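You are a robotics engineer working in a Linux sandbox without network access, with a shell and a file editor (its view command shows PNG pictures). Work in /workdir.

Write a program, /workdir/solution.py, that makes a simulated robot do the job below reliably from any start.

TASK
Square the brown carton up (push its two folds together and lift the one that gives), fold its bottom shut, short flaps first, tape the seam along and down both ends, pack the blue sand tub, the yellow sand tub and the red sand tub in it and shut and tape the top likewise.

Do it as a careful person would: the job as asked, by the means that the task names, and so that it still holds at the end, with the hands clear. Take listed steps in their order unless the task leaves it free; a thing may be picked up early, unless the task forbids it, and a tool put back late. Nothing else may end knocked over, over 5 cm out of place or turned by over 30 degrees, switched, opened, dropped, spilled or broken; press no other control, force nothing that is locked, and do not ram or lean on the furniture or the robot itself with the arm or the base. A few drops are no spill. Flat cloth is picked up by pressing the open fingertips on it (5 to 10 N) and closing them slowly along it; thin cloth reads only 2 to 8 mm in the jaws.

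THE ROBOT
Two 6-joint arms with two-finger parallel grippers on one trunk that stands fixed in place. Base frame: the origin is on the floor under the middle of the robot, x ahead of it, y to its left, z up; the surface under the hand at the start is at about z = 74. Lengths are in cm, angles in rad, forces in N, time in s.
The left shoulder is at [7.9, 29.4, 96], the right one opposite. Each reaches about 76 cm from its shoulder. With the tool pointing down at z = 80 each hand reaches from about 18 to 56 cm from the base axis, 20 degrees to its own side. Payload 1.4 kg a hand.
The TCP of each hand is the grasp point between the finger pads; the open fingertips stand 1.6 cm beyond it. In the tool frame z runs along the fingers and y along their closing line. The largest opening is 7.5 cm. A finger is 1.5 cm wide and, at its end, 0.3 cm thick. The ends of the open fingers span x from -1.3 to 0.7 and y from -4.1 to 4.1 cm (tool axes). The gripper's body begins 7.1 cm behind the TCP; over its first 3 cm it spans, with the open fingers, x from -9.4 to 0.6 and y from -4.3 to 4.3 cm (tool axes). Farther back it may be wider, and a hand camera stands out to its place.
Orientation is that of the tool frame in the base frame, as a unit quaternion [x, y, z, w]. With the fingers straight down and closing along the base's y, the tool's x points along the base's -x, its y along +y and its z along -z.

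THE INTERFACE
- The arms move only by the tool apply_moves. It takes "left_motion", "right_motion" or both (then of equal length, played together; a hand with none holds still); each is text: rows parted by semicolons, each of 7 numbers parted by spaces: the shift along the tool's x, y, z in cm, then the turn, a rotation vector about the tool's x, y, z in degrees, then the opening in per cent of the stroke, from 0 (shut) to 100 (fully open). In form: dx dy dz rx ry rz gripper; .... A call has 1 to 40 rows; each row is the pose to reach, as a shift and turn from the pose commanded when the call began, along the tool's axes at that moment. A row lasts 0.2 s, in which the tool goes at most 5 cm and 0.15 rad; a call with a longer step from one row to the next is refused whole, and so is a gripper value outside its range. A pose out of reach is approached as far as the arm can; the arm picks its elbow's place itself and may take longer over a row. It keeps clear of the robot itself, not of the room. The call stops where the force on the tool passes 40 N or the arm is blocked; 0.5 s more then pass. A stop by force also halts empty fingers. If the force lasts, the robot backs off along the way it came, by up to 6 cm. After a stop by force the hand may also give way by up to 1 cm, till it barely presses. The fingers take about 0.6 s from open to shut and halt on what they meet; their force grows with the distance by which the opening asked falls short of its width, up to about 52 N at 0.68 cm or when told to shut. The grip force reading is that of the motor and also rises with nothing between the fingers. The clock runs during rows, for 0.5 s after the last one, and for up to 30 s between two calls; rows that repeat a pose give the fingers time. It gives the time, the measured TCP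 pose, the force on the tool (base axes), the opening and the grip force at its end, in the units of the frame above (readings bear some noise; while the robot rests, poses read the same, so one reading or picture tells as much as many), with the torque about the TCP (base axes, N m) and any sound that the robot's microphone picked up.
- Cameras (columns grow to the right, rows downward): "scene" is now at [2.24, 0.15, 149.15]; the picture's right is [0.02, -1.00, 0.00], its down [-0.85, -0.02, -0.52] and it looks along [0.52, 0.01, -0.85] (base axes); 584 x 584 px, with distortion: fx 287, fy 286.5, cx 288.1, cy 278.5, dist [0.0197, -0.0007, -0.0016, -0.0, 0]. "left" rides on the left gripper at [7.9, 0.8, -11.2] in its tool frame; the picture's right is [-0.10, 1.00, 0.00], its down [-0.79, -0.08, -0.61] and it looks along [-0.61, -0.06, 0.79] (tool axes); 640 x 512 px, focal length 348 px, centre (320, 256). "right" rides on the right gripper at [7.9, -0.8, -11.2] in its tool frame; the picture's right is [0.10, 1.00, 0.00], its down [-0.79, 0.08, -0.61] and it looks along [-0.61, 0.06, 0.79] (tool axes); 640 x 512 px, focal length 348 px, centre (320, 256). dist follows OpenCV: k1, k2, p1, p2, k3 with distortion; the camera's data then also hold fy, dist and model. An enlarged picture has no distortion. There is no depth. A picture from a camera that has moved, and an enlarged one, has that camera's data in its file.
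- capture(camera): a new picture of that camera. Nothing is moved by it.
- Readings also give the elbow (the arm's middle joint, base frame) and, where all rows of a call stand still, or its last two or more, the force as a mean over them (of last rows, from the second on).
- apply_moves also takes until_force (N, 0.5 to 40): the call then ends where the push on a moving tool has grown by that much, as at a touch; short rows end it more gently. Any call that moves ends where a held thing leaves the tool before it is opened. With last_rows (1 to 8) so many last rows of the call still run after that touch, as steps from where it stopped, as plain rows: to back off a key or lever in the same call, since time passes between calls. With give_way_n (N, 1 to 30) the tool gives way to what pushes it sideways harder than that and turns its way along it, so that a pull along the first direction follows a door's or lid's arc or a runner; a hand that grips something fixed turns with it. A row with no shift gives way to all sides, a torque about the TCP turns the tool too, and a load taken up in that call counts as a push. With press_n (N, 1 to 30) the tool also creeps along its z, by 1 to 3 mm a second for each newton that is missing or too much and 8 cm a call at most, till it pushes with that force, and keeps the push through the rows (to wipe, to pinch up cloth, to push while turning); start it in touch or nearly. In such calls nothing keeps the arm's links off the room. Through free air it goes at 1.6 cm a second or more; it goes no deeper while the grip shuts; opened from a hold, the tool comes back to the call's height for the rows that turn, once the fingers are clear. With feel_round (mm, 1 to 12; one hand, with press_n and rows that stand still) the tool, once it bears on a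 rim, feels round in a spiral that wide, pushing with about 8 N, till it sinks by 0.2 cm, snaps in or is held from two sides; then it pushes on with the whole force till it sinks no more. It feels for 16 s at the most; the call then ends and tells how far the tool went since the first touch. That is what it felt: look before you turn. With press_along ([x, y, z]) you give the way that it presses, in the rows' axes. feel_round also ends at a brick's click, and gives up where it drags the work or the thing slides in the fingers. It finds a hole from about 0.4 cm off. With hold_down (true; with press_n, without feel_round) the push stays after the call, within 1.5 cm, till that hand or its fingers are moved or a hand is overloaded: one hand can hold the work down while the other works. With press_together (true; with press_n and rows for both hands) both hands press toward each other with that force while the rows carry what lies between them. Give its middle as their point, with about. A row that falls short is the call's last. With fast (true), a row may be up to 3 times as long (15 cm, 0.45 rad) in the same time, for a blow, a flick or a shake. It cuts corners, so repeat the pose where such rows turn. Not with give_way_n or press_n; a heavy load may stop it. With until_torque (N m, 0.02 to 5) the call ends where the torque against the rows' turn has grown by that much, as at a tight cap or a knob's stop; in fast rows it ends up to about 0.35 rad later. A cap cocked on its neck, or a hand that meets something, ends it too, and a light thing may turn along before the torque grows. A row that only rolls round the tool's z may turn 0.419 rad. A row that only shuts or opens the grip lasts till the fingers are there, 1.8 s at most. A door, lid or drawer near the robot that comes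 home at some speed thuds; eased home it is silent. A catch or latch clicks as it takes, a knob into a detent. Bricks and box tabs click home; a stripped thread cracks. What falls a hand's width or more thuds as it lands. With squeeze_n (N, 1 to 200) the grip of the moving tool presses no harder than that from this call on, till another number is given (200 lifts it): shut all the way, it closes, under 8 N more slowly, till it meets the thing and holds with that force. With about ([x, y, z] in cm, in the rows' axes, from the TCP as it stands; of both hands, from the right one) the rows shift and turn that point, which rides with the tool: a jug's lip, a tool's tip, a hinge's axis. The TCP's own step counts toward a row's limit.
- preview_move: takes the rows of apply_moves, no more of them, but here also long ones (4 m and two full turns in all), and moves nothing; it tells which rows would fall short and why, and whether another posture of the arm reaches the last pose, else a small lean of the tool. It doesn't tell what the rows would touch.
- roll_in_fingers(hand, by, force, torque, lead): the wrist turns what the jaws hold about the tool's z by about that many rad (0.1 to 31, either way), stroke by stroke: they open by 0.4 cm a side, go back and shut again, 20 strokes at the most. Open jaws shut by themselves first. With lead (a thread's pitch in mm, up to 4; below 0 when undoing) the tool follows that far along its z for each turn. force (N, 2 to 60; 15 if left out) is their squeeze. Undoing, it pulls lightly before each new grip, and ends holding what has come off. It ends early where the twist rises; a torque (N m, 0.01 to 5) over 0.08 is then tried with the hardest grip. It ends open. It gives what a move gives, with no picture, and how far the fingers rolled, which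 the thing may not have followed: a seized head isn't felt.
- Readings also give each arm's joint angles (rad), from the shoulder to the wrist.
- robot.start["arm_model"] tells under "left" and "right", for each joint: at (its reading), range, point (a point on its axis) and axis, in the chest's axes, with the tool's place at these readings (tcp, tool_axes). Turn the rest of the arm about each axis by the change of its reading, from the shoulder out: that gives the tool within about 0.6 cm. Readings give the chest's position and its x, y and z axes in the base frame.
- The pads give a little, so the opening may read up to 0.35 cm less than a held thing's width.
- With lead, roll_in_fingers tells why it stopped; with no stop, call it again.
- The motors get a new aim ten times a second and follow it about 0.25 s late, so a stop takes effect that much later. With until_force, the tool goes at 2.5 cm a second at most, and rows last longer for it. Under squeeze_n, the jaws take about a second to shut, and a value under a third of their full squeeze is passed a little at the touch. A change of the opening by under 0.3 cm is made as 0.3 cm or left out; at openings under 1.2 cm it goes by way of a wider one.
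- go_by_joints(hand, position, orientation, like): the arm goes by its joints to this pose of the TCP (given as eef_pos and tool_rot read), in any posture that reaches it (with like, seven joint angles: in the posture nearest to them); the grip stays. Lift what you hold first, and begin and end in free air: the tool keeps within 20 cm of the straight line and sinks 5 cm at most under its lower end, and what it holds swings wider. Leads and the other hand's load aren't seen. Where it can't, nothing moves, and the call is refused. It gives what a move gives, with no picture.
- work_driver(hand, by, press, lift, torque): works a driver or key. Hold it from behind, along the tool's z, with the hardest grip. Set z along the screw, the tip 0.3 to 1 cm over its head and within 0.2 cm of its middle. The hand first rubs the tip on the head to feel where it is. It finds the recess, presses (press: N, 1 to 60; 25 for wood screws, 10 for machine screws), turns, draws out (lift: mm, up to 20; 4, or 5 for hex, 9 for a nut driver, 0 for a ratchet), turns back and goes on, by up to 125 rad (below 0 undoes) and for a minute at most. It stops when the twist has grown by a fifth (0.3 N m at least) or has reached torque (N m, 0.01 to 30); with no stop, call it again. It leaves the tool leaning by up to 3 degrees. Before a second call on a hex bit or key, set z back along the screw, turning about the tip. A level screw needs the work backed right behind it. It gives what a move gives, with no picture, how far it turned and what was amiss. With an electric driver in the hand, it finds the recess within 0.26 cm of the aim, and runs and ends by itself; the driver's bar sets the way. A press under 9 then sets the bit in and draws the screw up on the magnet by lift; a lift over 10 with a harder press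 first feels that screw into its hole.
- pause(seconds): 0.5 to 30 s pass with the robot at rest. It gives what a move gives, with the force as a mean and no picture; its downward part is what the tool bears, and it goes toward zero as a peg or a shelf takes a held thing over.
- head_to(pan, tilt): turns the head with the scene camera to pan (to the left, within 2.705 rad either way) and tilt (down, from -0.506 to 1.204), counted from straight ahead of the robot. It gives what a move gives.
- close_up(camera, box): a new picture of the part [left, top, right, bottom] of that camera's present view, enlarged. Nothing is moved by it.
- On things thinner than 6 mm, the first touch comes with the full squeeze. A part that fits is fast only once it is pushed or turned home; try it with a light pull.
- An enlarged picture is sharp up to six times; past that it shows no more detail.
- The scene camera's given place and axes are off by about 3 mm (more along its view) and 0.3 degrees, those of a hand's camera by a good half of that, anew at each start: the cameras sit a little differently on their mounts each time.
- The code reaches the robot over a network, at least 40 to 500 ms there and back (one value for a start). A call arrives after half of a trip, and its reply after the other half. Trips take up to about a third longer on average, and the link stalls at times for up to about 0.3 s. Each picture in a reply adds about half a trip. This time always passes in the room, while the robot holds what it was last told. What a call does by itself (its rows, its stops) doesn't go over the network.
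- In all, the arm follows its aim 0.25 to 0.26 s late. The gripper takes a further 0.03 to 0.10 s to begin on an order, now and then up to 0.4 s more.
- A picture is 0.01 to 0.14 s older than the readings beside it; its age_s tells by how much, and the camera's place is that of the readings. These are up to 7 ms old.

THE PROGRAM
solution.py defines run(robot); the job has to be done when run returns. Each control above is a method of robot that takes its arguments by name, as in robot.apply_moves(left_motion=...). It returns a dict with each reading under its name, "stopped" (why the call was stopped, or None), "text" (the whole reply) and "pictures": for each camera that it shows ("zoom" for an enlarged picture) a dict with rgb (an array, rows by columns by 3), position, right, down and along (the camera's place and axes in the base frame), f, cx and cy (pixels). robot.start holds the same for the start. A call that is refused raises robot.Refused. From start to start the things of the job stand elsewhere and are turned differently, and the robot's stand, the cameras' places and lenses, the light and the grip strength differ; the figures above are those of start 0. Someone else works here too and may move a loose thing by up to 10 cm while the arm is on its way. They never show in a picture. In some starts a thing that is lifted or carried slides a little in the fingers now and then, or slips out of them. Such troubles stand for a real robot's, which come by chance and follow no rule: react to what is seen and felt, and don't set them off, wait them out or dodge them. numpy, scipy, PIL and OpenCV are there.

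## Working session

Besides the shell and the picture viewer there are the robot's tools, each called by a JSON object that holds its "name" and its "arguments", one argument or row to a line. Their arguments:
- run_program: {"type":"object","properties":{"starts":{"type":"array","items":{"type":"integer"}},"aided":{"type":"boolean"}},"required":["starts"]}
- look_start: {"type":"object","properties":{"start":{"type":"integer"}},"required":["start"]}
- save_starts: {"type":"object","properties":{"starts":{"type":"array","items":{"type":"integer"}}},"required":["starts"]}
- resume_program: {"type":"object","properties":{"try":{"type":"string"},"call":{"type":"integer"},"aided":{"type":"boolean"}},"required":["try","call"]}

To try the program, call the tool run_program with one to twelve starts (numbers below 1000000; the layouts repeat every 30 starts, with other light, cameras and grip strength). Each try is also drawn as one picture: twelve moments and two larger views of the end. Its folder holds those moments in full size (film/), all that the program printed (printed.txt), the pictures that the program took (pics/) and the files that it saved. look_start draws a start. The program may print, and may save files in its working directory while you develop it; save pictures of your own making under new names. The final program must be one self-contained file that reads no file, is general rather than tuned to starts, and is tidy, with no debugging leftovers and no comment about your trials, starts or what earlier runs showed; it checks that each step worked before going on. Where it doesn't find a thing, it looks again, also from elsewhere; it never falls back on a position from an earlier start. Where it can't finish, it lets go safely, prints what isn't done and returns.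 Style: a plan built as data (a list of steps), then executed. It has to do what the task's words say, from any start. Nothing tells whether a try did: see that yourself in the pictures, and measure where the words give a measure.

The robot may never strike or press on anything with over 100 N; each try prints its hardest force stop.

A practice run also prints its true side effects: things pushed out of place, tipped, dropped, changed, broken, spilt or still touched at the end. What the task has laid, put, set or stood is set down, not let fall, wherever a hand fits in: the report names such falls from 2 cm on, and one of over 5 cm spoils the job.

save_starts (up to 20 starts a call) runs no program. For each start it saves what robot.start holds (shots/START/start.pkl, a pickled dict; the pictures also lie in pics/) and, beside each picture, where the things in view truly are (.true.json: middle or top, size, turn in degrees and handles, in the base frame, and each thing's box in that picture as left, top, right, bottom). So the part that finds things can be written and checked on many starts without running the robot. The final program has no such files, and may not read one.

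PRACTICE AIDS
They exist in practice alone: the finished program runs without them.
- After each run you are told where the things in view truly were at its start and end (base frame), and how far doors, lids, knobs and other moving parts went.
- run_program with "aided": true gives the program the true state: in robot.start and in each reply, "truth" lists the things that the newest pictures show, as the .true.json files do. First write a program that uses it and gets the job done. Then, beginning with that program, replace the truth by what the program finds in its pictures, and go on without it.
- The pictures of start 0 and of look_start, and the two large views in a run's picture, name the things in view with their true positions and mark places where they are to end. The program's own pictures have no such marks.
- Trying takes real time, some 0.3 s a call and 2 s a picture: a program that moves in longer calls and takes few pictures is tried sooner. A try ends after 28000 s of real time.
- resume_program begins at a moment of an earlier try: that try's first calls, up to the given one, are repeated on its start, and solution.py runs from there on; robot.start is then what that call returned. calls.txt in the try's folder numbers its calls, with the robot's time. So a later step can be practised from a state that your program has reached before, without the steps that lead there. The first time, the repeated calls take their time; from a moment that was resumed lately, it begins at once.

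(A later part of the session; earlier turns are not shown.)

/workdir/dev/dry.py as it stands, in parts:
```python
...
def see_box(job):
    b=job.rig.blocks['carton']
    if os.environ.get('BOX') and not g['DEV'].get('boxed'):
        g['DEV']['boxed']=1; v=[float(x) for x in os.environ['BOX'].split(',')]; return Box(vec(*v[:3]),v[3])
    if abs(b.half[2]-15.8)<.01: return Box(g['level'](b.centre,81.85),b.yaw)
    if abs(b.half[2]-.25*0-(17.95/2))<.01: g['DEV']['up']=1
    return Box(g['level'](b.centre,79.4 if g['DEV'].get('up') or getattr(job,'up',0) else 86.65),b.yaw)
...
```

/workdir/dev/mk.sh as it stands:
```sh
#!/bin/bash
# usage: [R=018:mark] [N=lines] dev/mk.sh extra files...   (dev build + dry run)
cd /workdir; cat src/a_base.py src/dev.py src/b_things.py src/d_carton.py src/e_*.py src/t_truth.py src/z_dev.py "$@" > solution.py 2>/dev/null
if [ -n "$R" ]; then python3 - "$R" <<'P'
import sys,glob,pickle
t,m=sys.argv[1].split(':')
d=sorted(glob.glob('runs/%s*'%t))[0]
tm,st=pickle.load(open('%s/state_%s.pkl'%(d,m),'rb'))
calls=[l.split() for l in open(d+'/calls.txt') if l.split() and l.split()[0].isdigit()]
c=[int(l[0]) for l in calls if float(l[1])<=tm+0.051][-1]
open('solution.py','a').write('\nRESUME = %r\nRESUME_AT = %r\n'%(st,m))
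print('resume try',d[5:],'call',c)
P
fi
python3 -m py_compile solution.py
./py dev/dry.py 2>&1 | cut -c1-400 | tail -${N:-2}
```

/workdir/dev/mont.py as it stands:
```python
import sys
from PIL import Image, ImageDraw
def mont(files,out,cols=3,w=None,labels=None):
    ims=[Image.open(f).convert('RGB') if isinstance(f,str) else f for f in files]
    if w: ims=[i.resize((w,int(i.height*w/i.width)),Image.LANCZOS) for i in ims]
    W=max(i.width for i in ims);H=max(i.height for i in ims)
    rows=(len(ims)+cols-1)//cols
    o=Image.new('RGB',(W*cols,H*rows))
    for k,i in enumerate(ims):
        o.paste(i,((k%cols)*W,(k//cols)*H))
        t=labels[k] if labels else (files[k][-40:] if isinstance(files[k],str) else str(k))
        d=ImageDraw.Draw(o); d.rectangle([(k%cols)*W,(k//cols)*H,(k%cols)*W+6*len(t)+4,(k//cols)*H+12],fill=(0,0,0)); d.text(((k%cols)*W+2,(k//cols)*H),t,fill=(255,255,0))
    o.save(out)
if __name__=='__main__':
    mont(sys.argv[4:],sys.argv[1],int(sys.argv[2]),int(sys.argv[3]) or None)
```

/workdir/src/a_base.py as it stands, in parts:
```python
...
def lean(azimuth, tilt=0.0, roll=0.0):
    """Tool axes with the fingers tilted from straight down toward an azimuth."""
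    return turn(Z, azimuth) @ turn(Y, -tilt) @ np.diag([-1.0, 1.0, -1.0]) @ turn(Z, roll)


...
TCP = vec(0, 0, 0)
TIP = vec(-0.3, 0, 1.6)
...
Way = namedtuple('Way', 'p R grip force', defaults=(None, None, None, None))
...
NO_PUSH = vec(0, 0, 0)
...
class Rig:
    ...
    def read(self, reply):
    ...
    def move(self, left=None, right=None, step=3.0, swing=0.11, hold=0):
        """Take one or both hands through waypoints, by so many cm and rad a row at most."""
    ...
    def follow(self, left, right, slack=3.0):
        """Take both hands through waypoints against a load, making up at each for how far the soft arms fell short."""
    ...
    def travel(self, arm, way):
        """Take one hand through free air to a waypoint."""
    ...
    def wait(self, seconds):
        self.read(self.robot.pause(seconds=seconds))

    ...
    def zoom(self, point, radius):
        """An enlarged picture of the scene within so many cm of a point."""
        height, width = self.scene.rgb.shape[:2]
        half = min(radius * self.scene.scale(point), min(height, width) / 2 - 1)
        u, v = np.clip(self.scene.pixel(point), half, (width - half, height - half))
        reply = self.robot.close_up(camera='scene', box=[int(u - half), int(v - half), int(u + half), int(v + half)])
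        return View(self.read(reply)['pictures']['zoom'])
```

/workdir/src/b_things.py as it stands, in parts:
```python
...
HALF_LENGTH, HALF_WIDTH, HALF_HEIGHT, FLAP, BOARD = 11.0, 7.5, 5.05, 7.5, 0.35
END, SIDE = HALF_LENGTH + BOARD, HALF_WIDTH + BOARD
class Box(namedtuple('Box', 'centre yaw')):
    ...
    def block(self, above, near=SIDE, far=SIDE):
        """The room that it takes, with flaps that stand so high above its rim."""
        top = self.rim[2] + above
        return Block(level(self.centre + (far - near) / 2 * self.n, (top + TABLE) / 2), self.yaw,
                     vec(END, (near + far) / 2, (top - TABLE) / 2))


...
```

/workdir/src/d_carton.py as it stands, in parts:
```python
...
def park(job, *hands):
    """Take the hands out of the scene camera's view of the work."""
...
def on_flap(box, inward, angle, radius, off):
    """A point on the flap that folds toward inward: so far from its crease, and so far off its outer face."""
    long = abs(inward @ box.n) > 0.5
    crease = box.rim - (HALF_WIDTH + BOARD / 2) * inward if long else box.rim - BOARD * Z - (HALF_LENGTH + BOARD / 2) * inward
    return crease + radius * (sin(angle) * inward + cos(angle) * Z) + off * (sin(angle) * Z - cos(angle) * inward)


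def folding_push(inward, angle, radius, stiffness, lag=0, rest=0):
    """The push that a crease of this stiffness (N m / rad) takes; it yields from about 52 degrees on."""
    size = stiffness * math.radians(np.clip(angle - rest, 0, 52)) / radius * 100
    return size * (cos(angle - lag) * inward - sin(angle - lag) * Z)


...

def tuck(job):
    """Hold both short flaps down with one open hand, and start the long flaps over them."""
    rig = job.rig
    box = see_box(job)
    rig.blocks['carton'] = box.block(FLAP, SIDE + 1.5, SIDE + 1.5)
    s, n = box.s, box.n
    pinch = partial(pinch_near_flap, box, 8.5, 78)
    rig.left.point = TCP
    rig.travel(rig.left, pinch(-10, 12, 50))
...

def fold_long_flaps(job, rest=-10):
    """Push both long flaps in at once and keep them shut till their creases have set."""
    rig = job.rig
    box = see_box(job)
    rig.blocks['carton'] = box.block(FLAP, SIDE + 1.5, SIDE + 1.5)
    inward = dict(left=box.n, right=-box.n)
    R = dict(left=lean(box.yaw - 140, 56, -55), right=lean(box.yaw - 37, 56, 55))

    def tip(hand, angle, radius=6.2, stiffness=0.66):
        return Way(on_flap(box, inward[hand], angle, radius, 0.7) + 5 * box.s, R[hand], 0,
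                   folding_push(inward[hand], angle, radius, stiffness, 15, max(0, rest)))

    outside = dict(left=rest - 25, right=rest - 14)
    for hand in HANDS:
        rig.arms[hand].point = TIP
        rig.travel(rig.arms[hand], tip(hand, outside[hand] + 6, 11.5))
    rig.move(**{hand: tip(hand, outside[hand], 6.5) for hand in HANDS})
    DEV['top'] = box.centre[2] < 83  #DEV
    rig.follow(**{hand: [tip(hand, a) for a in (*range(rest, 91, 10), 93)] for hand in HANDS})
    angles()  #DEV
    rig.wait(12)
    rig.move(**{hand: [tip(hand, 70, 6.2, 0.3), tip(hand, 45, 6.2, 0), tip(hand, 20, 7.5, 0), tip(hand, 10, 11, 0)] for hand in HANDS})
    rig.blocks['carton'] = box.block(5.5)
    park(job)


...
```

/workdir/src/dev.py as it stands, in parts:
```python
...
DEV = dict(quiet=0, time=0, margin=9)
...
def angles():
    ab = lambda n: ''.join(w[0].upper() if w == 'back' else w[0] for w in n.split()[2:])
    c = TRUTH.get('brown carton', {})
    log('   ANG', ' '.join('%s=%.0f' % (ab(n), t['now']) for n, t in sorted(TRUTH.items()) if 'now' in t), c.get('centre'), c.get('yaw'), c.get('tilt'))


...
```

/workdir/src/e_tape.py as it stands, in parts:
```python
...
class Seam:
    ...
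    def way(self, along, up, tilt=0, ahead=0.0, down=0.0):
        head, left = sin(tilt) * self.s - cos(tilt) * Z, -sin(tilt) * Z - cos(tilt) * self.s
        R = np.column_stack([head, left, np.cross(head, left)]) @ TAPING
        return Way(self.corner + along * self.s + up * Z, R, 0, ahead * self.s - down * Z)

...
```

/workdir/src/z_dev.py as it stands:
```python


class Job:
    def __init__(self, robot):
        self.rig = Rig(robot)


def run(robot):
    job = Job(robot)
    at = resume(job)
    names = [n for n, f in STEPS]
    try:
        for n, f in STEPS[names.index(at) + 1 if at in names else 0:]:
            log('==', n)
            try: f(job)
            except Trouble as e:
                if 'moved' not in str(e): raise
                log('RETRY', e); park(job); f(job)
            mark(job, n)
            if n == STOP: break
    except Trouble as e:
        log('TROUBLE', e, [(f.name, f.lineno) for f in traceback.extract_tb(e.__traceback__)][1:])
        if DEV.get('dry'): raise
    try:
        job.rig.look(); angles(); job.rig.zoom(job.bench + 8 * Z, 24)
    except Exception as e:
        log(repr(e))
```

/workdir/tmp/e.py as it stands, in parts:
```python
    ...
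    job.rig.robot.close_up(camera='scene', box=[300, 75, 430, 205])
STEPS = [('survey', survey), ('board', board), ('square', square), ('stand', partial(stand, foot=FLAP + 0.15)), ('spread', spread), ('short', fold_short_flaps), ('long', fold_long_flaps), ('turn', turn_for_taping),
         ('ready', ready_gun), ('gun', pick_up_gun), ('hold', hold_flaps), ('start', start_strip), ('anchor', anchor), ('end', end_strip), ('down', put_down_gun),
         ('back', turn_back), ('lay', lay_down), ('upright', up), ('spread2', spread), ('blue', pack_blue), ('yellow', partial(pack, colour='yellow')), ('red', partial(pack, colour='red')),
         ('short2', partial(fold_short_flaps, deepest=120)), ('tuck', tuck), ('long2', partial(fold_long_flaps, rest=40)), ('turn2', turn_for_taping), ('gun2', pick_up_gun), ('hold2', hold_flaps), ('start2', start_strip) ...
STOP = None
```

```bash
cd /workdir; D=$(ls -d runs/059*); sed -n '/== spread/,$p' $D/log.txt | cut -c1-190 | grep -v "^t.*e(-\?0.[0-3] -\?0.[0-3] -\?0.[0-3]) w...\s*$"; ./py dev/mont.py tmp/m.png 3 460 $(ls $D/pics/*zoom.png | sed -n '1p;4,8p')
```

```text
== spread
   CARTON (44.3 -20.3 86.6) yaw 89 roll 0 pitch 180 a 90 cost 0.01 8
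   ANG Bbf=8 Bw=90 fbf=-0 ftf=0 rbf=0 rtf=-0 rw=90 [36.7, -20.2, 86.6] -91.0 90
t113 r (49.1 -15.9 97.5) e(-0.3 -0.0 0.4) w0.0 
t117 l (33.4 -13.6 96.6) e(0.2 -0.1 0.3) F(-3.8 0.1 -2.6)lag(-2.7 0.4 -3.6) w0.2 r (55.1 -16.0 97.0) e(-0.3 0.0 0.4) F(4.2 -0.1 -2.9)lag(2.2 -0.8 -0.8) w0.0 
   ANG Bbf=-21 Btf=2 Bw=92 fbf=-35 ftf=-0 lbf=0 ltf=0 lw=88 rbf=0 rtf=-0 rw=88 [37.4, -19.9, 86.6] -90.0 90
t120 l (36.0 -13.6 97.6) e(0.4 0.1 0.2) w0.2 r (48.0 -15.9 101.4) e(-0.0 -0.1 -0.4) w0.0 
t122 l (34.9 -13.6 102.5) e(0.2 0.0 -0.4) w3.8 
MARK spread 135.5
== short
   CARTON (44.8 -20.3 86.7) yaw 89 roll 0 pitch -180 a 88 cost 0.02 8
   ANG Bbf=-6 Bw=92 fbf=-11 ftf=-0 rbf=0 rtf=-0 rw=88 [37.1, -20.0, 86.6] -91.0 90
   F 0 0 -6 -11 miss (-0.1 -0.1 0.0) (-0.0 0.0 0.1) extra (0.0 0.0 0.0) (0.0 0.0 0.0)
   F 5 5 -6 -11 miss (-0.0 0.1 -0.2) (0.1 0.1 -0.1) extra (-0.1 -0.1 0.0) (-0.0 0.0 0.1)
   F 10 12 -6 -11 miss (-0.3 -0.3 0.0) (-0.1 0.3 -0.1) extra (-0.1 0.0 -0.1) (0.0 0.1 -0.0)
   F 19 23 -6 -11 miss (-0.1 -0.4 0.1) (-0.2 0.0 -0.1) extra (-0.4 -0.2 -0.1) (-0.1 0.3 -0.1)
   F 36 36 -6 -11 miss (0.3 0.3 0.3) (-0.1 -0.4 0.1) extra (-0.4 -0.6 -0.1) (-0.2 0.3 -0.1)
   F 46 45 -6 -11 miss (0.4 0.2 0.3) (-0.0 -0.2 0.1) extra (-0.2 -0.4 0.2) (-0.3 0.0 -0.1)
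   F 55 53 -6 -11 miss (0.4 -0.1 0.1) (-0.0 0.0 -0.1) extra (0.1 -0.2 0.5) (-0.4 -0.2 0.0)
   F 70 65 -6 -11 miss (0.4 -0.0 0.4) (-0.0 0.0 -0.0) extra (0.5 -0.3 0.6) (-0.4 -0.2 -0.1)
   F 83 76 -6 -11 miss (0.4 -0.2 0.4) (-0.1 0.1 -0.0) extra (0.8 -0.3 0.9) (-0.4 -0.1 -0.1)
   F 96 90 -6 -11 miss (0.2 -0.5 0.4) (-0.0 0.2 0.2) extra (1.1 -0.5 1.3) (-0.5 -0.0 -0.1)
   F 105 99 -6 -11 miss (-0.2 0.1 0.3) (0.0 0.3 0.0) extra (1.3 -0.9 1.6) (-0.5 0.1 0.1)
   F 120 113 -6 -11 miss (-0.2 -0.2 0.6) (0.5 0.1 0.4) extra (1.2 -0.8 1.9) (-0.5 0.3 0.1)
   F 130 124 -6 -11 miss (-0.1 -0.4 0.5) (1.2 -0.1 0.7) extra (1.0 -1.0 2.4) (-0.1 0.4 0.4)
   F 140 134 -6 -11 miss (-0.1 -0.6 0.3) (0.7 0.3 0.4) extra (0.8 -1.2 2.6) (0.9 0.4 0.9)
   F 146 142 -6 -11 miss (-0.1 -0.4 -0.1) (0.1 0.3 0.2) extra (0.7 -1.5 2.5) (1.4 0.6 1.2)
   ANG Bbf=-6 Btf=0 Bw=93 fbf=-11 ftf=1 lbf=146 ltf=0 lw=87 rbf=142 rtf=-0 rw=87 [37.0, -19.7, 86.6] -90.0 90
MARK short 191.7
== long
   CARTON (44.7 -20.1 86.6) yaw 90 roll -0 pitch -180 a 87 cost 0.04 9
   ANG Bbf=-6 Bw=93 fbf=-11 ftf=1 lbf=90 rbf=90 rtf=-0 rw=87 [37.0, -19.7, 86.6] -90.0 90
t206 r (56.6 -15.1 102.4) e(0.2 -0.5 0.3) w0.0 
t207 l (32.7 -15.0 96.6) e(-0.1 -0.0 0.3) w0.0 r (55.7 -15.1 97.3) e(0.6 -0.2 0.8) w0.0 
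   F 88 86 -0 -8 miss (0.5 -0.0 0.1) (-0.7 0.2 -0.7) extra (0.0 0.0 0.0) (0.0 0.0 0.0)
   F 88 86 5 -1 miss (0.7 0.3 0.3) (-0.8 0.3 -0.6) extra (0.4 -0.0 0.1) (-0.6 0.2 -0.6)
   F 88 86 11 9 miss (0.2 0.2 -0.4) (-0.3 0.1 -0.7) extra (1.0 0.2 0.3) (-1.3 0.4 -1.0)
   F 88 86 9 10 miss (1.3 0.3 -0.1) (-0.8 0.1 -1.4) extra (1.1 0.4 -0.0) (-1.5 0.5 -1.6)
   F 88 86 0 -2 miss (-4.9 -2.9 1.1) (4.3 -1.0 3.6) extra (2.2 0.7 -0.1) (-1.8 0.5 -2.4)
   F 88 86 0 -1 miss (-1.9 -1.0 0.7) (2.5 -0.4 2.4) extra (-1.7 -1.6 0.8) (1.7 -0.3 0.6)
   F 88 86 0 -1 miss (-1.0 -1.8 2.1) (2.6 -0.3 2.2) extra (-2.3 -1.7 1.0) (2.5 -0.4 1.6)
   F 88 86 0 -1 miss (-0.6 -2.3 3.2) (3.1 0.1 2.9) extra (-1.8 -1.8 1.6) (2.4 -0.4 1.8)
   F 88 86 0 -1 miss (0.0 -2.6 4.2) (2.7 0.3 3.0) extra (-1.1 -1.8 2.1) (2.3 -0.1 1.9)
   F 90 86 0 -1 miss (0.8 -2.9 5.1) (2.4 0.1 2.2) extra (-0.5 -1.7 2.4) (2.1 0.0 2.1)
   F 99 86 0 -1 miss (1.3 -3.2 5.8) (1.4 0.1 1.3) extra (0.1 -1.6 2.5) (2.2 0.1 2.1)
   F 102 86 0 -1 miss (1.4 -3.2 5.9) (1.0 0.1 1.0) extra (0.4 -1.5 2.6) (2.2 0.1 2.1)
   ANG Bbf=0 Btf=-0 Bw=93 fbf=-1 ftf=4 lbf=102 ltf=0 lw=87 rbf=86 rtf=-0 rw=87 [36.1, -20.4, 86.5] -149.0 75
MARK long 252.1
== turn
   CARTON (38.8 -25.5 86.6) yaw 24 roll -0 pitch -180 a 87 cost 0.02 10
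   ANG Bbf=0 Btf=-0 Bw=93 fbf=-1 ftf=2 lbf=90 rbf=86 rtf=-0 rw=87 [36.0, -18.3, 86.6] -156.0 90
UNREACHABLE travel left [ 53.3 -15.   91.2] [ 0.59  1.39  0.12  1.54  0.76 -0.37] -0.65
TROUBLE the left hand cannot reach its place [('turn_for_taping', 830), ('swivel', 823), ('carry', 801), ('travel', 389)]
   ANG Bbf=0 Btf=-0 Bw=93 fbf=-1 ftf=2 lbf=90 rbf=86 rtf=-0 rw=87 [36.0, -18.3, 86.6] -156.0 90
```

View /workdir/tmp/m.png

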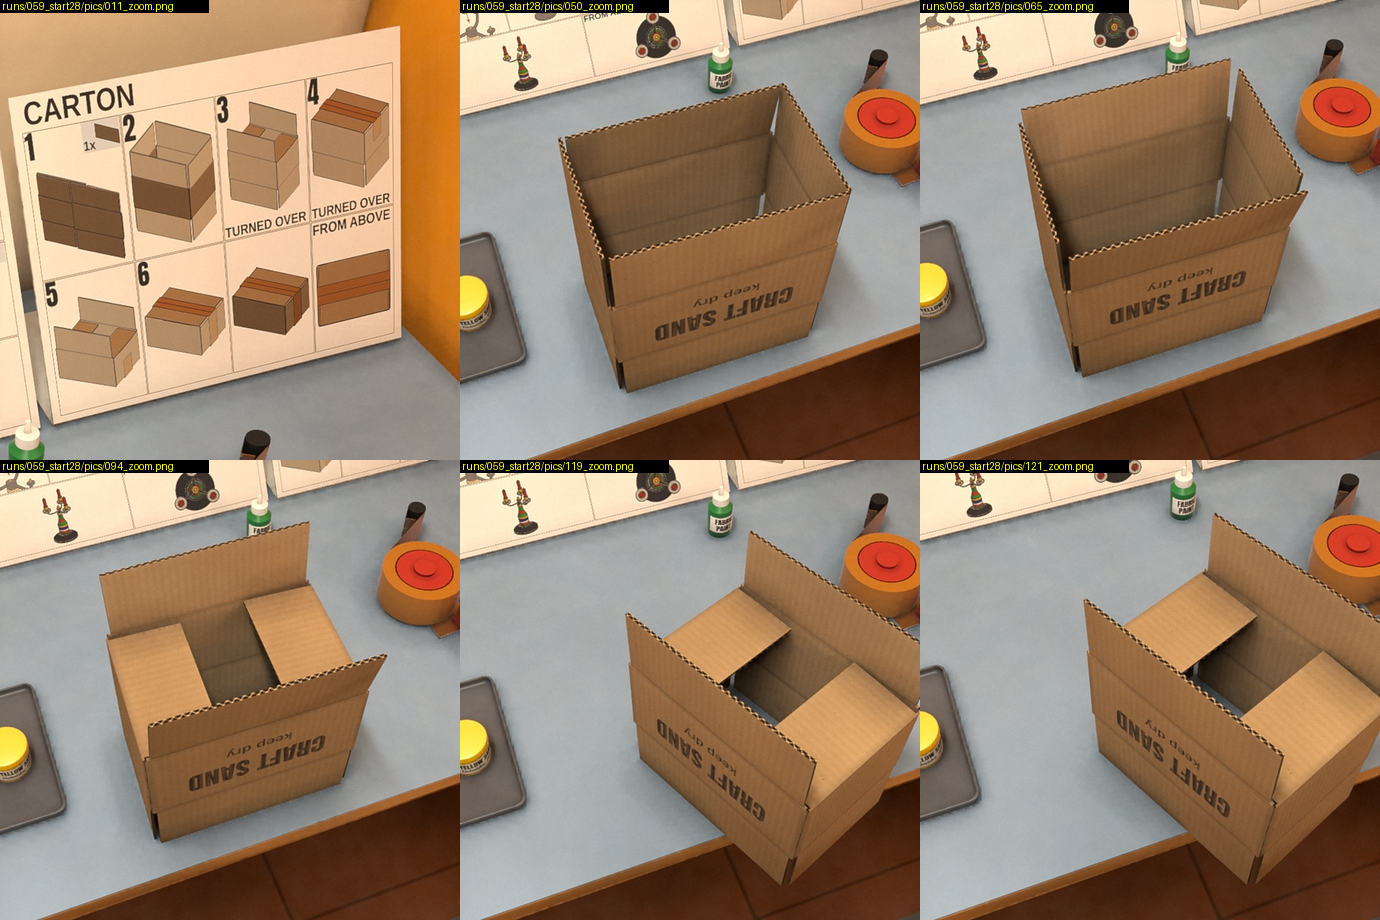

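```bash
cd /workdir
sed -i "s/('short', fold_short_flaps), ('long', fold_long_flaps)/('short', fold_short_flaps), ('tuck1', tuck), ('long', partial(fold_long_flaps, rest=40))/; s/('board', board),//" tmp/e.py; echo "STOP='long'" > tmp/stop.py; R=059:short N=40 dev/mk.sh tmp/e.py tmp/stop.py
```

```text
resume try 059_start28 call 71
== tuck1
t6 l (35.2 -11.7 103.5) e(0.0 0.0 0.0) w3.8 
t9 l (37.6 -11.7 97.7) e(0.0 0.0 0.0) w0.0 
UNREACHABLE travel right [ 45.2 -20.2 104.5] [-0.05  0.74  0.58  1.54  1.09  0.03] -0.28
TROUBLE the right hand cannot reach its place [('tuck', 721), ('travel', 389)]
DRY FAIL Trouble('the right hand cannot reach its place') [('run', 1278), ('tuck', 721), ('travel', 389)]
```

```bash
cd /workdir && python3 - <<'P'
s=open('src/d_carton.py').read()
a=s.index('def tuck(job):'); b=s.index('def fold_long_flaps')
s=s[:a]+'''def tuck_short_flaps(job, box, pinch):
    """Hold both short flaps down with the open right hand, while the left one draws the near flap over them."""
    rig, s, n = job.rig, box.s, box.n
    R = lean(box.yaw, 26, 90)
    rig.right.point = TIP + 3.9 * np.sign(R[:, 1] @ s) * Y
    spot = box.rim + 5.2 * s - 1.6 * n - 1.2 * Z
    rig.travel(rig.right, Way(spot + 14 * Z - 5 * s + 2 * n, R, 100))
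    rig.move(right=[Way(spot + 7 * Z - 2 * s), Way(spot + 3.5 * Z), Way(spot, force=-5 * Z)], step=1.5)
    angles(); rig.zoom(box.rim, 18)  #DEV
    rig.move(left=pinch(30, force=2 * n - 2 * Z), swing=0.06)
    angles()  #DEV
    rig.move(right=[Way(spot + 3 * Z, force=NO_PUSH), Way(spot + 7 * Z - 2 * s + 0.5 * n), Way(spot + 14 * Z - 5 * s + 2 * n)], step=2)
    angles()  #DEV


def start_long_flaps(job, tuck=False):
    """Fold both long flaps part of the way. The left hand pinches its flap, which keeps the carton from spinning."""
    rig = job.rig
    box = see_box(job)
    rig.blocks['carton'] = box.block(FLAP, SIDE + 1.5, SIDE + 1.5)
    s, n = box.s, box.n
    pinch = partial(pinch_near_flap, box, 8.5, 78)
    R = lean(box.yaw - 37, 56, 55)

    def tip(angle, radius=6.2, stiffness=0.6):
        return Way(on_flap(box, -n, angle, radius, 0.7) + ALONG * s, R, 0, folding_push(-n, angle, radius, stiffness, 15, -8))

    ALONG = -1
    rig.left.point = TCP
    rig.travel(rig.left, pinch(-10, 12, 50))
    rig.move(left=[pinch(-8, 9, 50), pinch(-8, 6, 50), pinch(-8), pinch(-8), pinch(3 if tuck else -5)], step=2)
    if tuck:
        tuck_short_flaps(job, box, pinch)
    rig.right.point = TIP
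    rig.travel(rig.right, tip(-18, 11.5))
    rig.move(right=tip(-24, 6.5))
    DEV['top'] = box.centre[2] < 83  #DEV
    sweep = list(zip(np.linspace(42 if tuck else -3, 67, 9), np.linspace(-10, 67, 9)))
    rig.follow([pinch(near, force=-tip(far).force @ n * n - 3 * Z) for near, far in sweep], [tip(far) for _, far in sweep])
    rig.wait(8)
    rig.move(left=[pinch(45), pinch(35), pinch(35)], right=[tip(45, 6.2, 0.2), tip(15, 7, 0), tip(5, 11, 0)])
    rig.move(left=[pinch(33, 6, 45), pinch(33, 6, 45), pinch(28, 11, 45)], step=2)
    rig.blocks['carton'] = box.block(6.5)
    park(job)


'''+s[b:]
open('src/d_carton.py','w').write(s)
P
sed -i "s/('tuck1', tuck)/('tuck1', start_long_flaps)/; s/('tuck', tuck)/('tuck', partial(start_long_flaps, tuck=True))/" tmp/e.py;  R=059:short N=40 dev/mk.sh tmp/e.py tmp/stop.py
```

```text
resume try 059_start28 call 71
== tuck1
t6 l (35.2 -11.7 103.5) e(0.0 0.0 0.0) w3.8 
t8 l (36.8 -11.7 97.7) e(0.0 0.0 0.0) w0.0 
t13 r (56.7 -21.6 102.4) e(0.0 0.0 -0.0) w0.0 
t14 r (55.7 -21.5 97.4) e(0.0 0.0 -0.0) w0.0 
t33 l (40.7 -11.8 96.6) e(0.0 0.0 0.0) w0.0 r (52.2 -21.5 102.7) e(0.0 0.0 -0.0) w0.0 
t34 l (42.5 -11.8 101.4) e(0.0 0.0 0.0) w3.4 
t40 l (22.0 42.0 97.0) e(0.0 0.0 -0.0) w3.4 
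t44 r (20.0 -50.0 97.0) e(0.0 0.0 0.0) w0.0 
   margin 0.34 
== long
t51 l (40.7 -15.3 102.7) e(0.0 0.0 -0.0) w0.0 
t56 r (47.1 -15.4 101.8) e(0.0 0.0 -0.0) w0.0 
t56 l (38.2 -15.2 98.2) e(0.0 0.0 -0.0) w0.0 r (50.4 -15.4 97.8) e(0.0 0.0 -0.0) w0.0 
   arms gap 2.3 0/0
   arms gap 1.5 0/0
   arms gap 1.1 0/0
   arms gap 1.1 0/0
   arms gap 1.3 0/0
t79 l (38.4 -15.2 102.7) e(0.0 0.0 0.0) w0.0 r (51.4 -15.5 102.7) e(0.0 0.0 -0.0) w0.0 
t86 l (22.0 42.0 97.0) e(0.0 0.0 -0.0) w0.0 
t90 r (20.0 -50.0 97.0) e(0.0 0.0 0.0) w0.0 
   margin 0.38 
DRY OK arms gap 1.1 time 90 cpu 1.1
```

```bash
cd /workdir && echo "STOP='tuck1'" > tmp/stop.py; for a in 2 4 6; do sed -i "s/^    ALONG = .*/    ALONG = $a/" src/d_carton.py; echo A=$a; R=059:short N=40 dev/mk.sh tmp/e.py tmp/stop.py | grep "gap\|margin\|FAIL"; done
```

```text
A=2
   margin 0.34 
DRY OK arms gap 5.5 time 44 cpu 0.4
A=4
   margin 0.34 
DRY OK arms gap 3.9 time 44 cpu 0.4
A=6
   arms gap 2.5 0/0
   arms gap 2.9 0/0
   margin 0.34 
DRY OK arms gap 2.5 time 45 cpu 0.4
```

```bash
cd /workdir && sed -i "/^    ALONG = .*/d; s/ALONG \* s/6 * s/" src/d_carton.py; R=059:short N=300 dev/mk.sh tmp/e.py | grep -v "^t[0-9]" | awk -f dev/corners.awk | cut -c1-900
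```

```text
resume try 059_start28 call 71
gun 0.39, hold 0.51, start 0.45, anchor 0.72, end 0.60, end 0.44, down 0.38, back 0.14, lay 0.38, upright 0.14, spread2 0.38/2.7,    direct blue -1
   pass blue (49.5 13.7 78.6) (39.5 2.0 78.2) 2.187322595292461
   TUB None
blue 0.34,    direct yellow 3
   TUB None
yellow 0.38,    direct red -1
   pass red (58.5 12.0 78.6) (39.5 2.0 78.2) 3
   TUB None
red 0.29, short2 0.38/1.7, tuck 0.12/2.5, long2 0.38/1.1, turn2 0.14, gun2 0.39, hold2 0.52, start2 0.45, anchor2 0.72, end2 0.37, end2 0.29, down2 0.38, home 0.38, DRY OK arms gap 1.1 time 773 cpu 11.5
```

{"name": "resume_program", "arguments": {
  "try": "059_start28",
  "call": 71,
  "aided": true
}}

```text
start 28: the program ran to its end; ended at 690 s after 208 calls; force stops 1, the hardest at 41 N; side effects: yellow tub is still touched; picture: runs/060_start28/film.png
truly, at the start (base frame, cm): brown carton middle [51.5, -16.0, 74.2], turned -90.0 degrees; blue sand tub middle [49.5, 13.7, 76.5], turned -109.0 degrees; brown carton inside top [47.0, -16.0, 81.8], turned -90.0 degrees; yellow sand tub middle [52.3, 4.3, 76.5], turned -71.0 degrees; red sand tub middle [58.5, 12.0, 76.5], turned -102.0 degrees; brown carton left bottom flap middle [43.0, -12.5, 74.8], turned to 0.0 degrees (shut 90.0, open 0.0); brown carton front bottom flap middle [42.6, -16.0, 74.2], turned to 0.0 degrees (shut 90.0, open 0.0); brown carton back bottom flap middle [42.6, -31.0, 75.1], turned to 0.0 degrees (shut 90.0, open 0.0); brown carton left wall middle [51.5, -12.5, 74.8], turned to 2.0 degrees (shut 90.0, open 0.0); brown carton back wall middle [51.5, -31.0, 75.1], turned to 178.0 degrees (shut 90.0, open 0.0); brown carton left top flap middle [60.0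, -12.5, 74.8], turned to 0.0 degrees (shut 90.0, open 0.0); brown carton front top flap middle [60.4, -16.0, 74.2], turned to 0.0 degrees (shut 90.0, open 0.0); folded yellow t-shirt middle [51.8, 35.8, 77.1], turned -89.0 degrees; folded yellow t-shirt middle [52.9, 35.1, 75.0], turned -91.0 degrees; brown carton back top flap middle [60.4, -31.0, 75.1], turned to 0.0 degrees (shut 90.0, open 0.0); order tray middle [53.5, 9.0, 74.6], turned -90.0 degrees
truly, at the end (base frame, cm): brown carton middle [35.5, -24.1, 89.5], turned -77.0 degrees; blue sand tub middle [51.2, -22.9, 76.1], turned 26.0 degrees; yellow sand tub middle [33.5, -16.1, 91.9], turned -8.0 degrees; red sand tub middle [58.5, 12.0, 76.5], turned -102.0 degrees; brown carton left wall middle [33.0, -13.4, 81.8], turned to 87.9 degrees (shut 90.0, open 0.0); brown carton front top flap middle [26.8, -26.1, 89.5], turned to -0.2 degrees (shut 90.0, open 0.0); brown carton front bottom flap middle [42.7, -22.4, 86.5], turned to 52.7 degrees (shut 90.0, open 0.0); brown carton left top flap middle [24.7, -15.4, 81.8], turned to 0.2 degrees (shut 90.0, open 0.0); brown carton back bottom flap middle [43.4, -22.8, 76.5], turned to 38.2 degrees (shut 90.0, open 0.0); brown carton back wall middle [35.6, -24.6, 74.2], turned to 92.1 degrees (shut 90.0, open 0.0); brown carton back top flap middle [26.9, -26.6, 74.6], turned to 6.5 degrees (shut 90.0, open 0.0); brown carton right wall middle [38.0, -35.2, 81.9], turned to 87.9 degrees (shut 90.0, open 0.0); brown carton right top flap middle [29.8, -37.2, 81.9], turned to -1.4 degrees (shut 90.0, open 0.0); order tray middle [53.5, 9.0, 74.6], turned -90.0 degrees; folded yellow t-shirt middle [51.8, 35.8, 77.1], turned -89.0 degrees; red tape gun middle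 [51.4, -47.6, 76.9], turned 52.0 degrees
truly, parts that move: brown carton left bottom flap turns from 90 (shut) to 0 (open) degrees: 0 at the start, 0 to 145.7 on the way, 88.7 at the end; brown carton front bottom flap turns from 90 (shut) to 0 (open) degrees: 0 at the start, -35.2 to 90.4 on the way, 52.7 at the end; brown carton back bottom flap turns from 90 (shut) to 0 (open) degrees: 0 at the start, -20.6 to 82.7 on the way, 38.2 at the end; brown carton left wall turns from 90 (shut) to 0 (open) degrees: 2 at the start, 2 to 135 on the way, 87.9 at the end; brown carton back wall turns from 90 (shut) to 0 (open) degrees: 178 at the start, 45 to 178 on the way, 92.1 at the end; brown carton left top flap turns from 90 (shut) to 0 (open) degrees: 0 at the start, 0 to 0.3 on the way, 0.2 at the end; brown carton front top flap turns from 90 (shut) to 0 (open) degrees: 0 at the start, -2.2 to 7.7 on the way, -0.2 at the end; brown carton back top flap turns from 90 (shut) to 0 (open) degrees: 0 at the start, -0.2 to 18.4 on the way, 6.5 at the end
```

```bash
cd /workdir; D=$(ls -d runs/060*); sed -n '/== tuck1/,/== back/p' $D/log.txt | cut -c1-170 | grep -v "^t.*e(-\?0.[0-3] -\?0.[0-3] -\?0.[0-3]) w...\s*$" | grep -v "^MARK"; ./py dev/mont.py tmp/m.png 4 350 $(ls $D/pics/*zoom.png | sed -n '1,16p')
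```

```text
== tuck1
   CARTON (44.7 -20.1 86.6) yaw 90 roll -0 pitch -180 a 87 cost 0.04 9
   ANG Bbf=-6 Bw=93 fbf=-11 ftf=1 lbf=90 rbf=90 rtf=-0 rw=87 [37.0, -19.7, 86.6] -90.0 90
t203 l (36.5 -11.5 97.7) e(0.1 -0.3 0.4) w0.2 
t209 r (55.7 -14.1 97.3) e(0.6 -0.1 0.9) w0.0 
   F 88 86 0 -4 miss (0.3 0.2 -0.1) (-0.8 0.2 -0.7) extra (0.0 0.0 0.0) (0.0 0.0 0.0)
   F 88 86 9 6 miss (0.3 -0.0 -0.1) (-0.3 0.0 -0.5) extra (0.2 0.1 -0.1) (-0.7 0.2 -0.5)
   F 88 86 10 14 miss (0.7 -0.0 0.0) (-0.3 -0.1 -0.5) extra (0.4 0.1 -0.2) (-0.9 0.2 -1.0)
   F 88 86 4 23 miss (1.3 0.1 0.2) (-0.8 0.1 -1.0) extra (1.0 0.1 -0.1) (-1.2 0.1 -1.4)
   F 88 88 49 32 miss (-0.4 -0.2 0.2) (1.8 -0.8 1.1) extra (2.0 0.2 0.0) (-1.8 0.2 -2.2)
   F 88 88 34 36 miss (-1.7 0.1 -0.5) (2.6 -0.5 1.8) extra (1.7 0.0 0.2) (-0.4 -0.4 -1.3)
   F 88 88 30 42 miss (-1.2 0.3 -0.8) (1.4 -0.1 1.7) extra (0.4 0.1 -0.3) (1.7 -0.8 0.1)
   F 89 88 29 52 miss (-0.8 0.3 -0.5) (0.9 0.0 1.0) extra (-0.6 0.3 -0.9) (2.5 -0.8 1.3)
   F 89 88 30 60 miss (-0.6 0.3 -0.5) (0.5 -0.2 0.3) extra (-1.3 0.6 -1.3) (2.5 -0.6 1.6)
t235 l (42.2 -11.6 101.4) e(-0.2 -0.0 -0.6) w3.4 
== long
   CARTON (45.6 -19.4 86.6) yaw 89 roll -0 pitch -180 a 88 cost 0.01 7
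   ANG Bbf=23 fbf=34 ftf=1 rbf=88 rtf=-0 rw=88 [37.9, -19.0, 86.6] -91.0 90
t260 l (39.0 -14.3 98.2) e(0.1 0.0 -0.4) w0.0 r (51.1 -14.5 97.8) e(-0.1 0.1 0.6) w0.0 
   F 88 88 34 34 miss (0.1 -0.1 0.1) (-0.5 -0.1 -1.2) extra (0.0 0.0 0.0) (0.0 0.0 0.0)
   F 88 88 31 38 miss (-0.3 -0.3 0.2) (0.9 0.0 1.2) extra (0.1 -0.0 0.0) (-0.4 -0.1 -0.9)
   F 88 86 31 44 miss (0.1 -0.2 -0.2) (0.2 0.3 1.0) extra (-0.2 -0.3 0.2) (0.4 -0.0 -0.0)
   F 88 87 30 52 miss (0.1 -0.0 -0.4) (-0.6 0.4 0.3) extra (-0.1 -0.4 -0.0) (0.6 0.2 0.8)
   F 88 88 29 60 miss (0.2 0.0 -0.8) (-1.2 0.5 -0.4) extra (0.0 -0.4 -0.4) (0.1 0.6 1.0)
   F 90 90 31 90 miss (-0.3 0.4 0.3) (0.6 0.0 0.2) extra (0.2 -0.4 -1.0) (-0.9 1.0 0.7)
   F 90 90 31 90 miss (-0.3 0.4 -0.0) (0.6 -0.1 -0.1) extra (-0.1 -0.1 -0.7) (-0.4 1.1 0.9)
   ANG Bbf=31 Btf=2 Bw=90 fbf=90 ftf=-1 lbf=90 ltf=0 lw=90 rbf=90 rtf=-0 rw=90 [38.9, -18.8, 86.6] -99.0 90
== turn
   CARTON (47.8 -19.7 86.6) yaw 77 roll 0 pitch 180 a 89 cost 0.02 7
   ANG Bbf=31 fbf=53 ftf=0 rbf=87 rtf=-0 rw=89 [40.3, -17.9, 86.6] -103.0 90
t311 l (47.5 -7.8 87.6) e(-0.1 -0.1 0.3) F(-1.1 -4.9 0.0)lag(-1.1 -1.7 0.7) w0.0 r (42.2 -30.3 87.6) e(-0.1 -0.1 0.0) F(1.1 4.9 0.0)lag(-0.0 2.2 0.6) w0.0 
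t312 l (47.5 -7.9 87.6) e(-0.1 0.0 0.3) F(-1.1 -4.9 0.0)lag(-1.1 -1.9 0.7) w0.0 r (42.2 -30.3 87.6) e(0.0 -0.0 0.1) F(1.1 4.9 0.0)lag(-0.1 2.1 0.6) w0.0 
   CARTON (48.5 -19.1 86.6) yaw 79 roll 0 pitch 180 a 89 cost 0.02 12
t317 l (37.7 -14.7 87.6) e(0.3 0.2 0.5) F(3.6 -3.5 0.0)lag(1.3 -1.4 2.4) w0.0 r (54.3 -30.7 87.6) e(-0.0 -0.4 -0.0) F(-3.6 3.5 0.0)lag(-1.6 2.2 -0.0) w0.0 
   CARTON (48.5 -19.9 86.6) yaw 136 roll 0 pitch 180 a 89 cost 0.02 12
t320 l (33.0 -11.0 91.2) e(0.3 -0.2 0.0) w0.0 r (54.0 -35.7 90.8) e(-0.0 0.2 -0.4) w0.0 
t333 r (20.0 -50.0 97.0) e(0.5 0.1 -0.2) w0.0 
== ready
t347 r (48.0 -53.9 76.9) e(0.5 -0.1 0.4) w2.2 
== gun
   CARTON (48.5 -20.0 86.6) yaw 136 roll -0 pitch -180 a 89 cost 0.01 7
   ANG fbf=53 ftf=0 lbf=88 lw=89 rbf=86 rw=89 [43.1, -25.4, 86.6] -44.0 90
== hold
t378 l (45.3 -16.8 92.3) e(-1.3 0.2 -0.2) F(0.0 0.0 -13.0)lag(-2.8 4.9 -10.1) w3.0 
   ANG Bbf=30 Btf=2 Bw=92 fbf=90 ftf=-0 lbf=90 ltf=0 lw=88 rbf=90 rtf=-0 rw=88 [43.6, -24.5, 86.6] -45.0 90
   CARTON (49.2 -19.2 86.6) yaw 135 roll 0 pitch 180 a 88 cost 0.02 11
   ANG Bbf=30 Btf=2 Bw=92 fbf=90 ftf=-0 lbf=90 ltf=0 lw=88 rbf=90 rw=88 [43.6, -24.5, 86.6] -45.0 90
== start
t387 r (60.8 -30.7 87.5) e(-0.2 0.4 0.3) w2.2 
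   GUN true-model s -0.7 n 0.2 z 0.1 92.0 91
t389 (-1.8 -5.5 0.0 2.5) -> s -0.39 z -5.41 n -0.14 
t390 (-0.4 -5.5 0.0 3.8) -> s -0.10 z -5.50 n 0.01 
t392 (-0.1 -2.0 0.0 3.8) -> s -0.14 z -2.33 n -0.06 
t392 (-0.1 -1.5 0.0 3.8) -> s -0.11 z -1.68 n 0.01 
t394 (-0.1 -1.1 0.0 3.8) -> s -0.06 z -1.25 n -0.05 
t394 (-0.1 -0.7 0.0 3.8) -> s -0.12 z -0.86 n -0.05 
t396 (-0.1 -0.3 0.0 3.8) -> s 0.07 z -0.16 n 0.01 
t396 (-0.1 0.1 0.0 3.8) -> s 1.85 z 0.92 n 0.28 
t398 (1.9 0.9 0.0 0.0 6.0) -> s 3.75 z 0.76 n -0.36 
t400 (8.4 0.8 0.0 0.5 6.0) -> s 7.89 z 0.70 n 0.05 
   ANG Bbf=30 Btf=2 Bw=91 fbf=90 ftf=-0 lbf=90 ltf=0 lw=89 rbf=90 rw=89 [43.6, -24.5, 86.6] -45.0 90
== anchor
t404 l (43.9 -15.4 95.3) e(0.2 0.0 -0.4) w0.0 
t406 l (48.9 -10.2 95.2) e(-0.7 -1.4 3.5) w0.0 
t408 l (48.9 -10.2 91.7) e(-0.9 -1.6 4.6) w0.0 
t410 l (48.0 -11.8 96.2) e(-1.4 0.5 -4.0) F(0.0 0.0 -12.0)lag(-0.6 2.2 -5.1) w0.0 
   ANG Bbf=83 Btf=18 Bw=88 fbf=90 ftf=-2 lbf=90 ltf=0 lw=92 rbf=90 rw=92 [45.6, -20.7, 86.6] -54.0 91
== end
t412 (12.7 0.7 -18.3 0.3 6.0) -> s 12.90 z 0.41 n -0.25 
t414 (16.7 0.4 -36.7 0.3 6.0) -> s 16.82 z 0.17 n -0.42 
t415 (20.8 0.2 -55.0 0.3 6.0) -> s 20.56 z -0.02 n -0.35 
   ANG Bbf=83 Btf=17 Bw=88 fbf=90 ftf=-2 lbf=90 ltf=0 lw=92 rbf=90 rtf=0 rw=92 [45.5, -20.7, 86.6] -54.0 91
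   GUN true-model s 0.1 n 0.4 z 0.7 -44.0 90
t417 (21.3 -0.0 -55.0 0.0 4.5) -> s 20.73 z 0.05 n -0.34 
t418 (21.8 -0.0 -55.0 0.0 4.5) -> s 21.19 z 0.04 n -0.34 
t419 (22.3 -0.0 -55.0 0.0 4.5) -> s 21.63 z 0.03 n -0.40 
t420 (22.8 -0.0 -55.0 0.0 4.5) -> s 22.11 z 0.02 n -0.41 
t421 (23.3 -0.0 -55.0 0.0 4.5) -> s 22.65 z 0.03 n -0.43 
t422 (23.8 -0.0 -55.0 0.0 4.5) -> s 23.07 z 0.06 n -0.49 
t423 (24.3 -0.0 -55.0 0.0 4.5) -> s 23.69 z 0.02 n -0.40 
t424 (24.8 -0.0 -55.0 0.0 4.5) -> s 25.56 z -2.49 n -0.86 
t426 (25.6 -2.5 -55.0 -2.5 0.0) -> s 24.90 z -2.06 n -0.30 
t427 (24.9 -2.5 -55.0 -3.8 0.0) -> s 23.46 z -1.89 n -0.94 
t428 (23.5 -6.7 -55.0 -3.8) -> s 22.85 z -6.00 n -0.42 
   ANG Bbf=83 Btf=16 Bw=88 fbf=90 ftf=-2 lbf=90 ltf=0 lw=92 rbf=90 rtf=0 rw=92 [48.5, -21.3, 86.6] -43.0 91
   GUN true-model s 0.5 n 0.5 z 0.4 -43.0 90
t430 (23.5 -6.7 -46.0 -3.8) -> s 22.73 z -6.38 n -0.21 
t431 (23.5 -6.7 -41.0 -3.8) -> s 22.79 z -6.37 n -0.08 
t432 (23.5 -6.7 -38.0 -3.8) -> s 22.93 z -6.28 n -0.01 
t433 (23.5 -6.7 -35.0 -3.8) -> s 23.08 z -6.28 n 0.19 
t435 (25.0 -6.7 -40.0) -> s 24.95 z -6.81 n -0.09 
t437 l (50.1 -9.7 99.2) e(-0.1 0.1 0.4) w0.0 
t445 (26.5 2.0 -40.0) -> s 26.32 z 1.95 n 0.14 
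== down
t455 r (55.0 -50.2 105.1) e(0.5 0.2 0.5) w2.2 
t457 r (48.0 -53.9 80.6) e(0.5 0.2 0.4) w2.2 
t459 r (48.0 -53.9 76.9) e(0.5 -0.1 0.4) w2.2 
t460 r (48.0 -53.9 76.6) e(0.4 -0.3 0.3) w2.2 
t461 r (48.0 -53.9 76.6) e(0.4 -0.2 0.3) w5.3 
t463 r (46.8 -55.3 83.4) e(0.2 0.1 -0.5) w5.3 
== back
```

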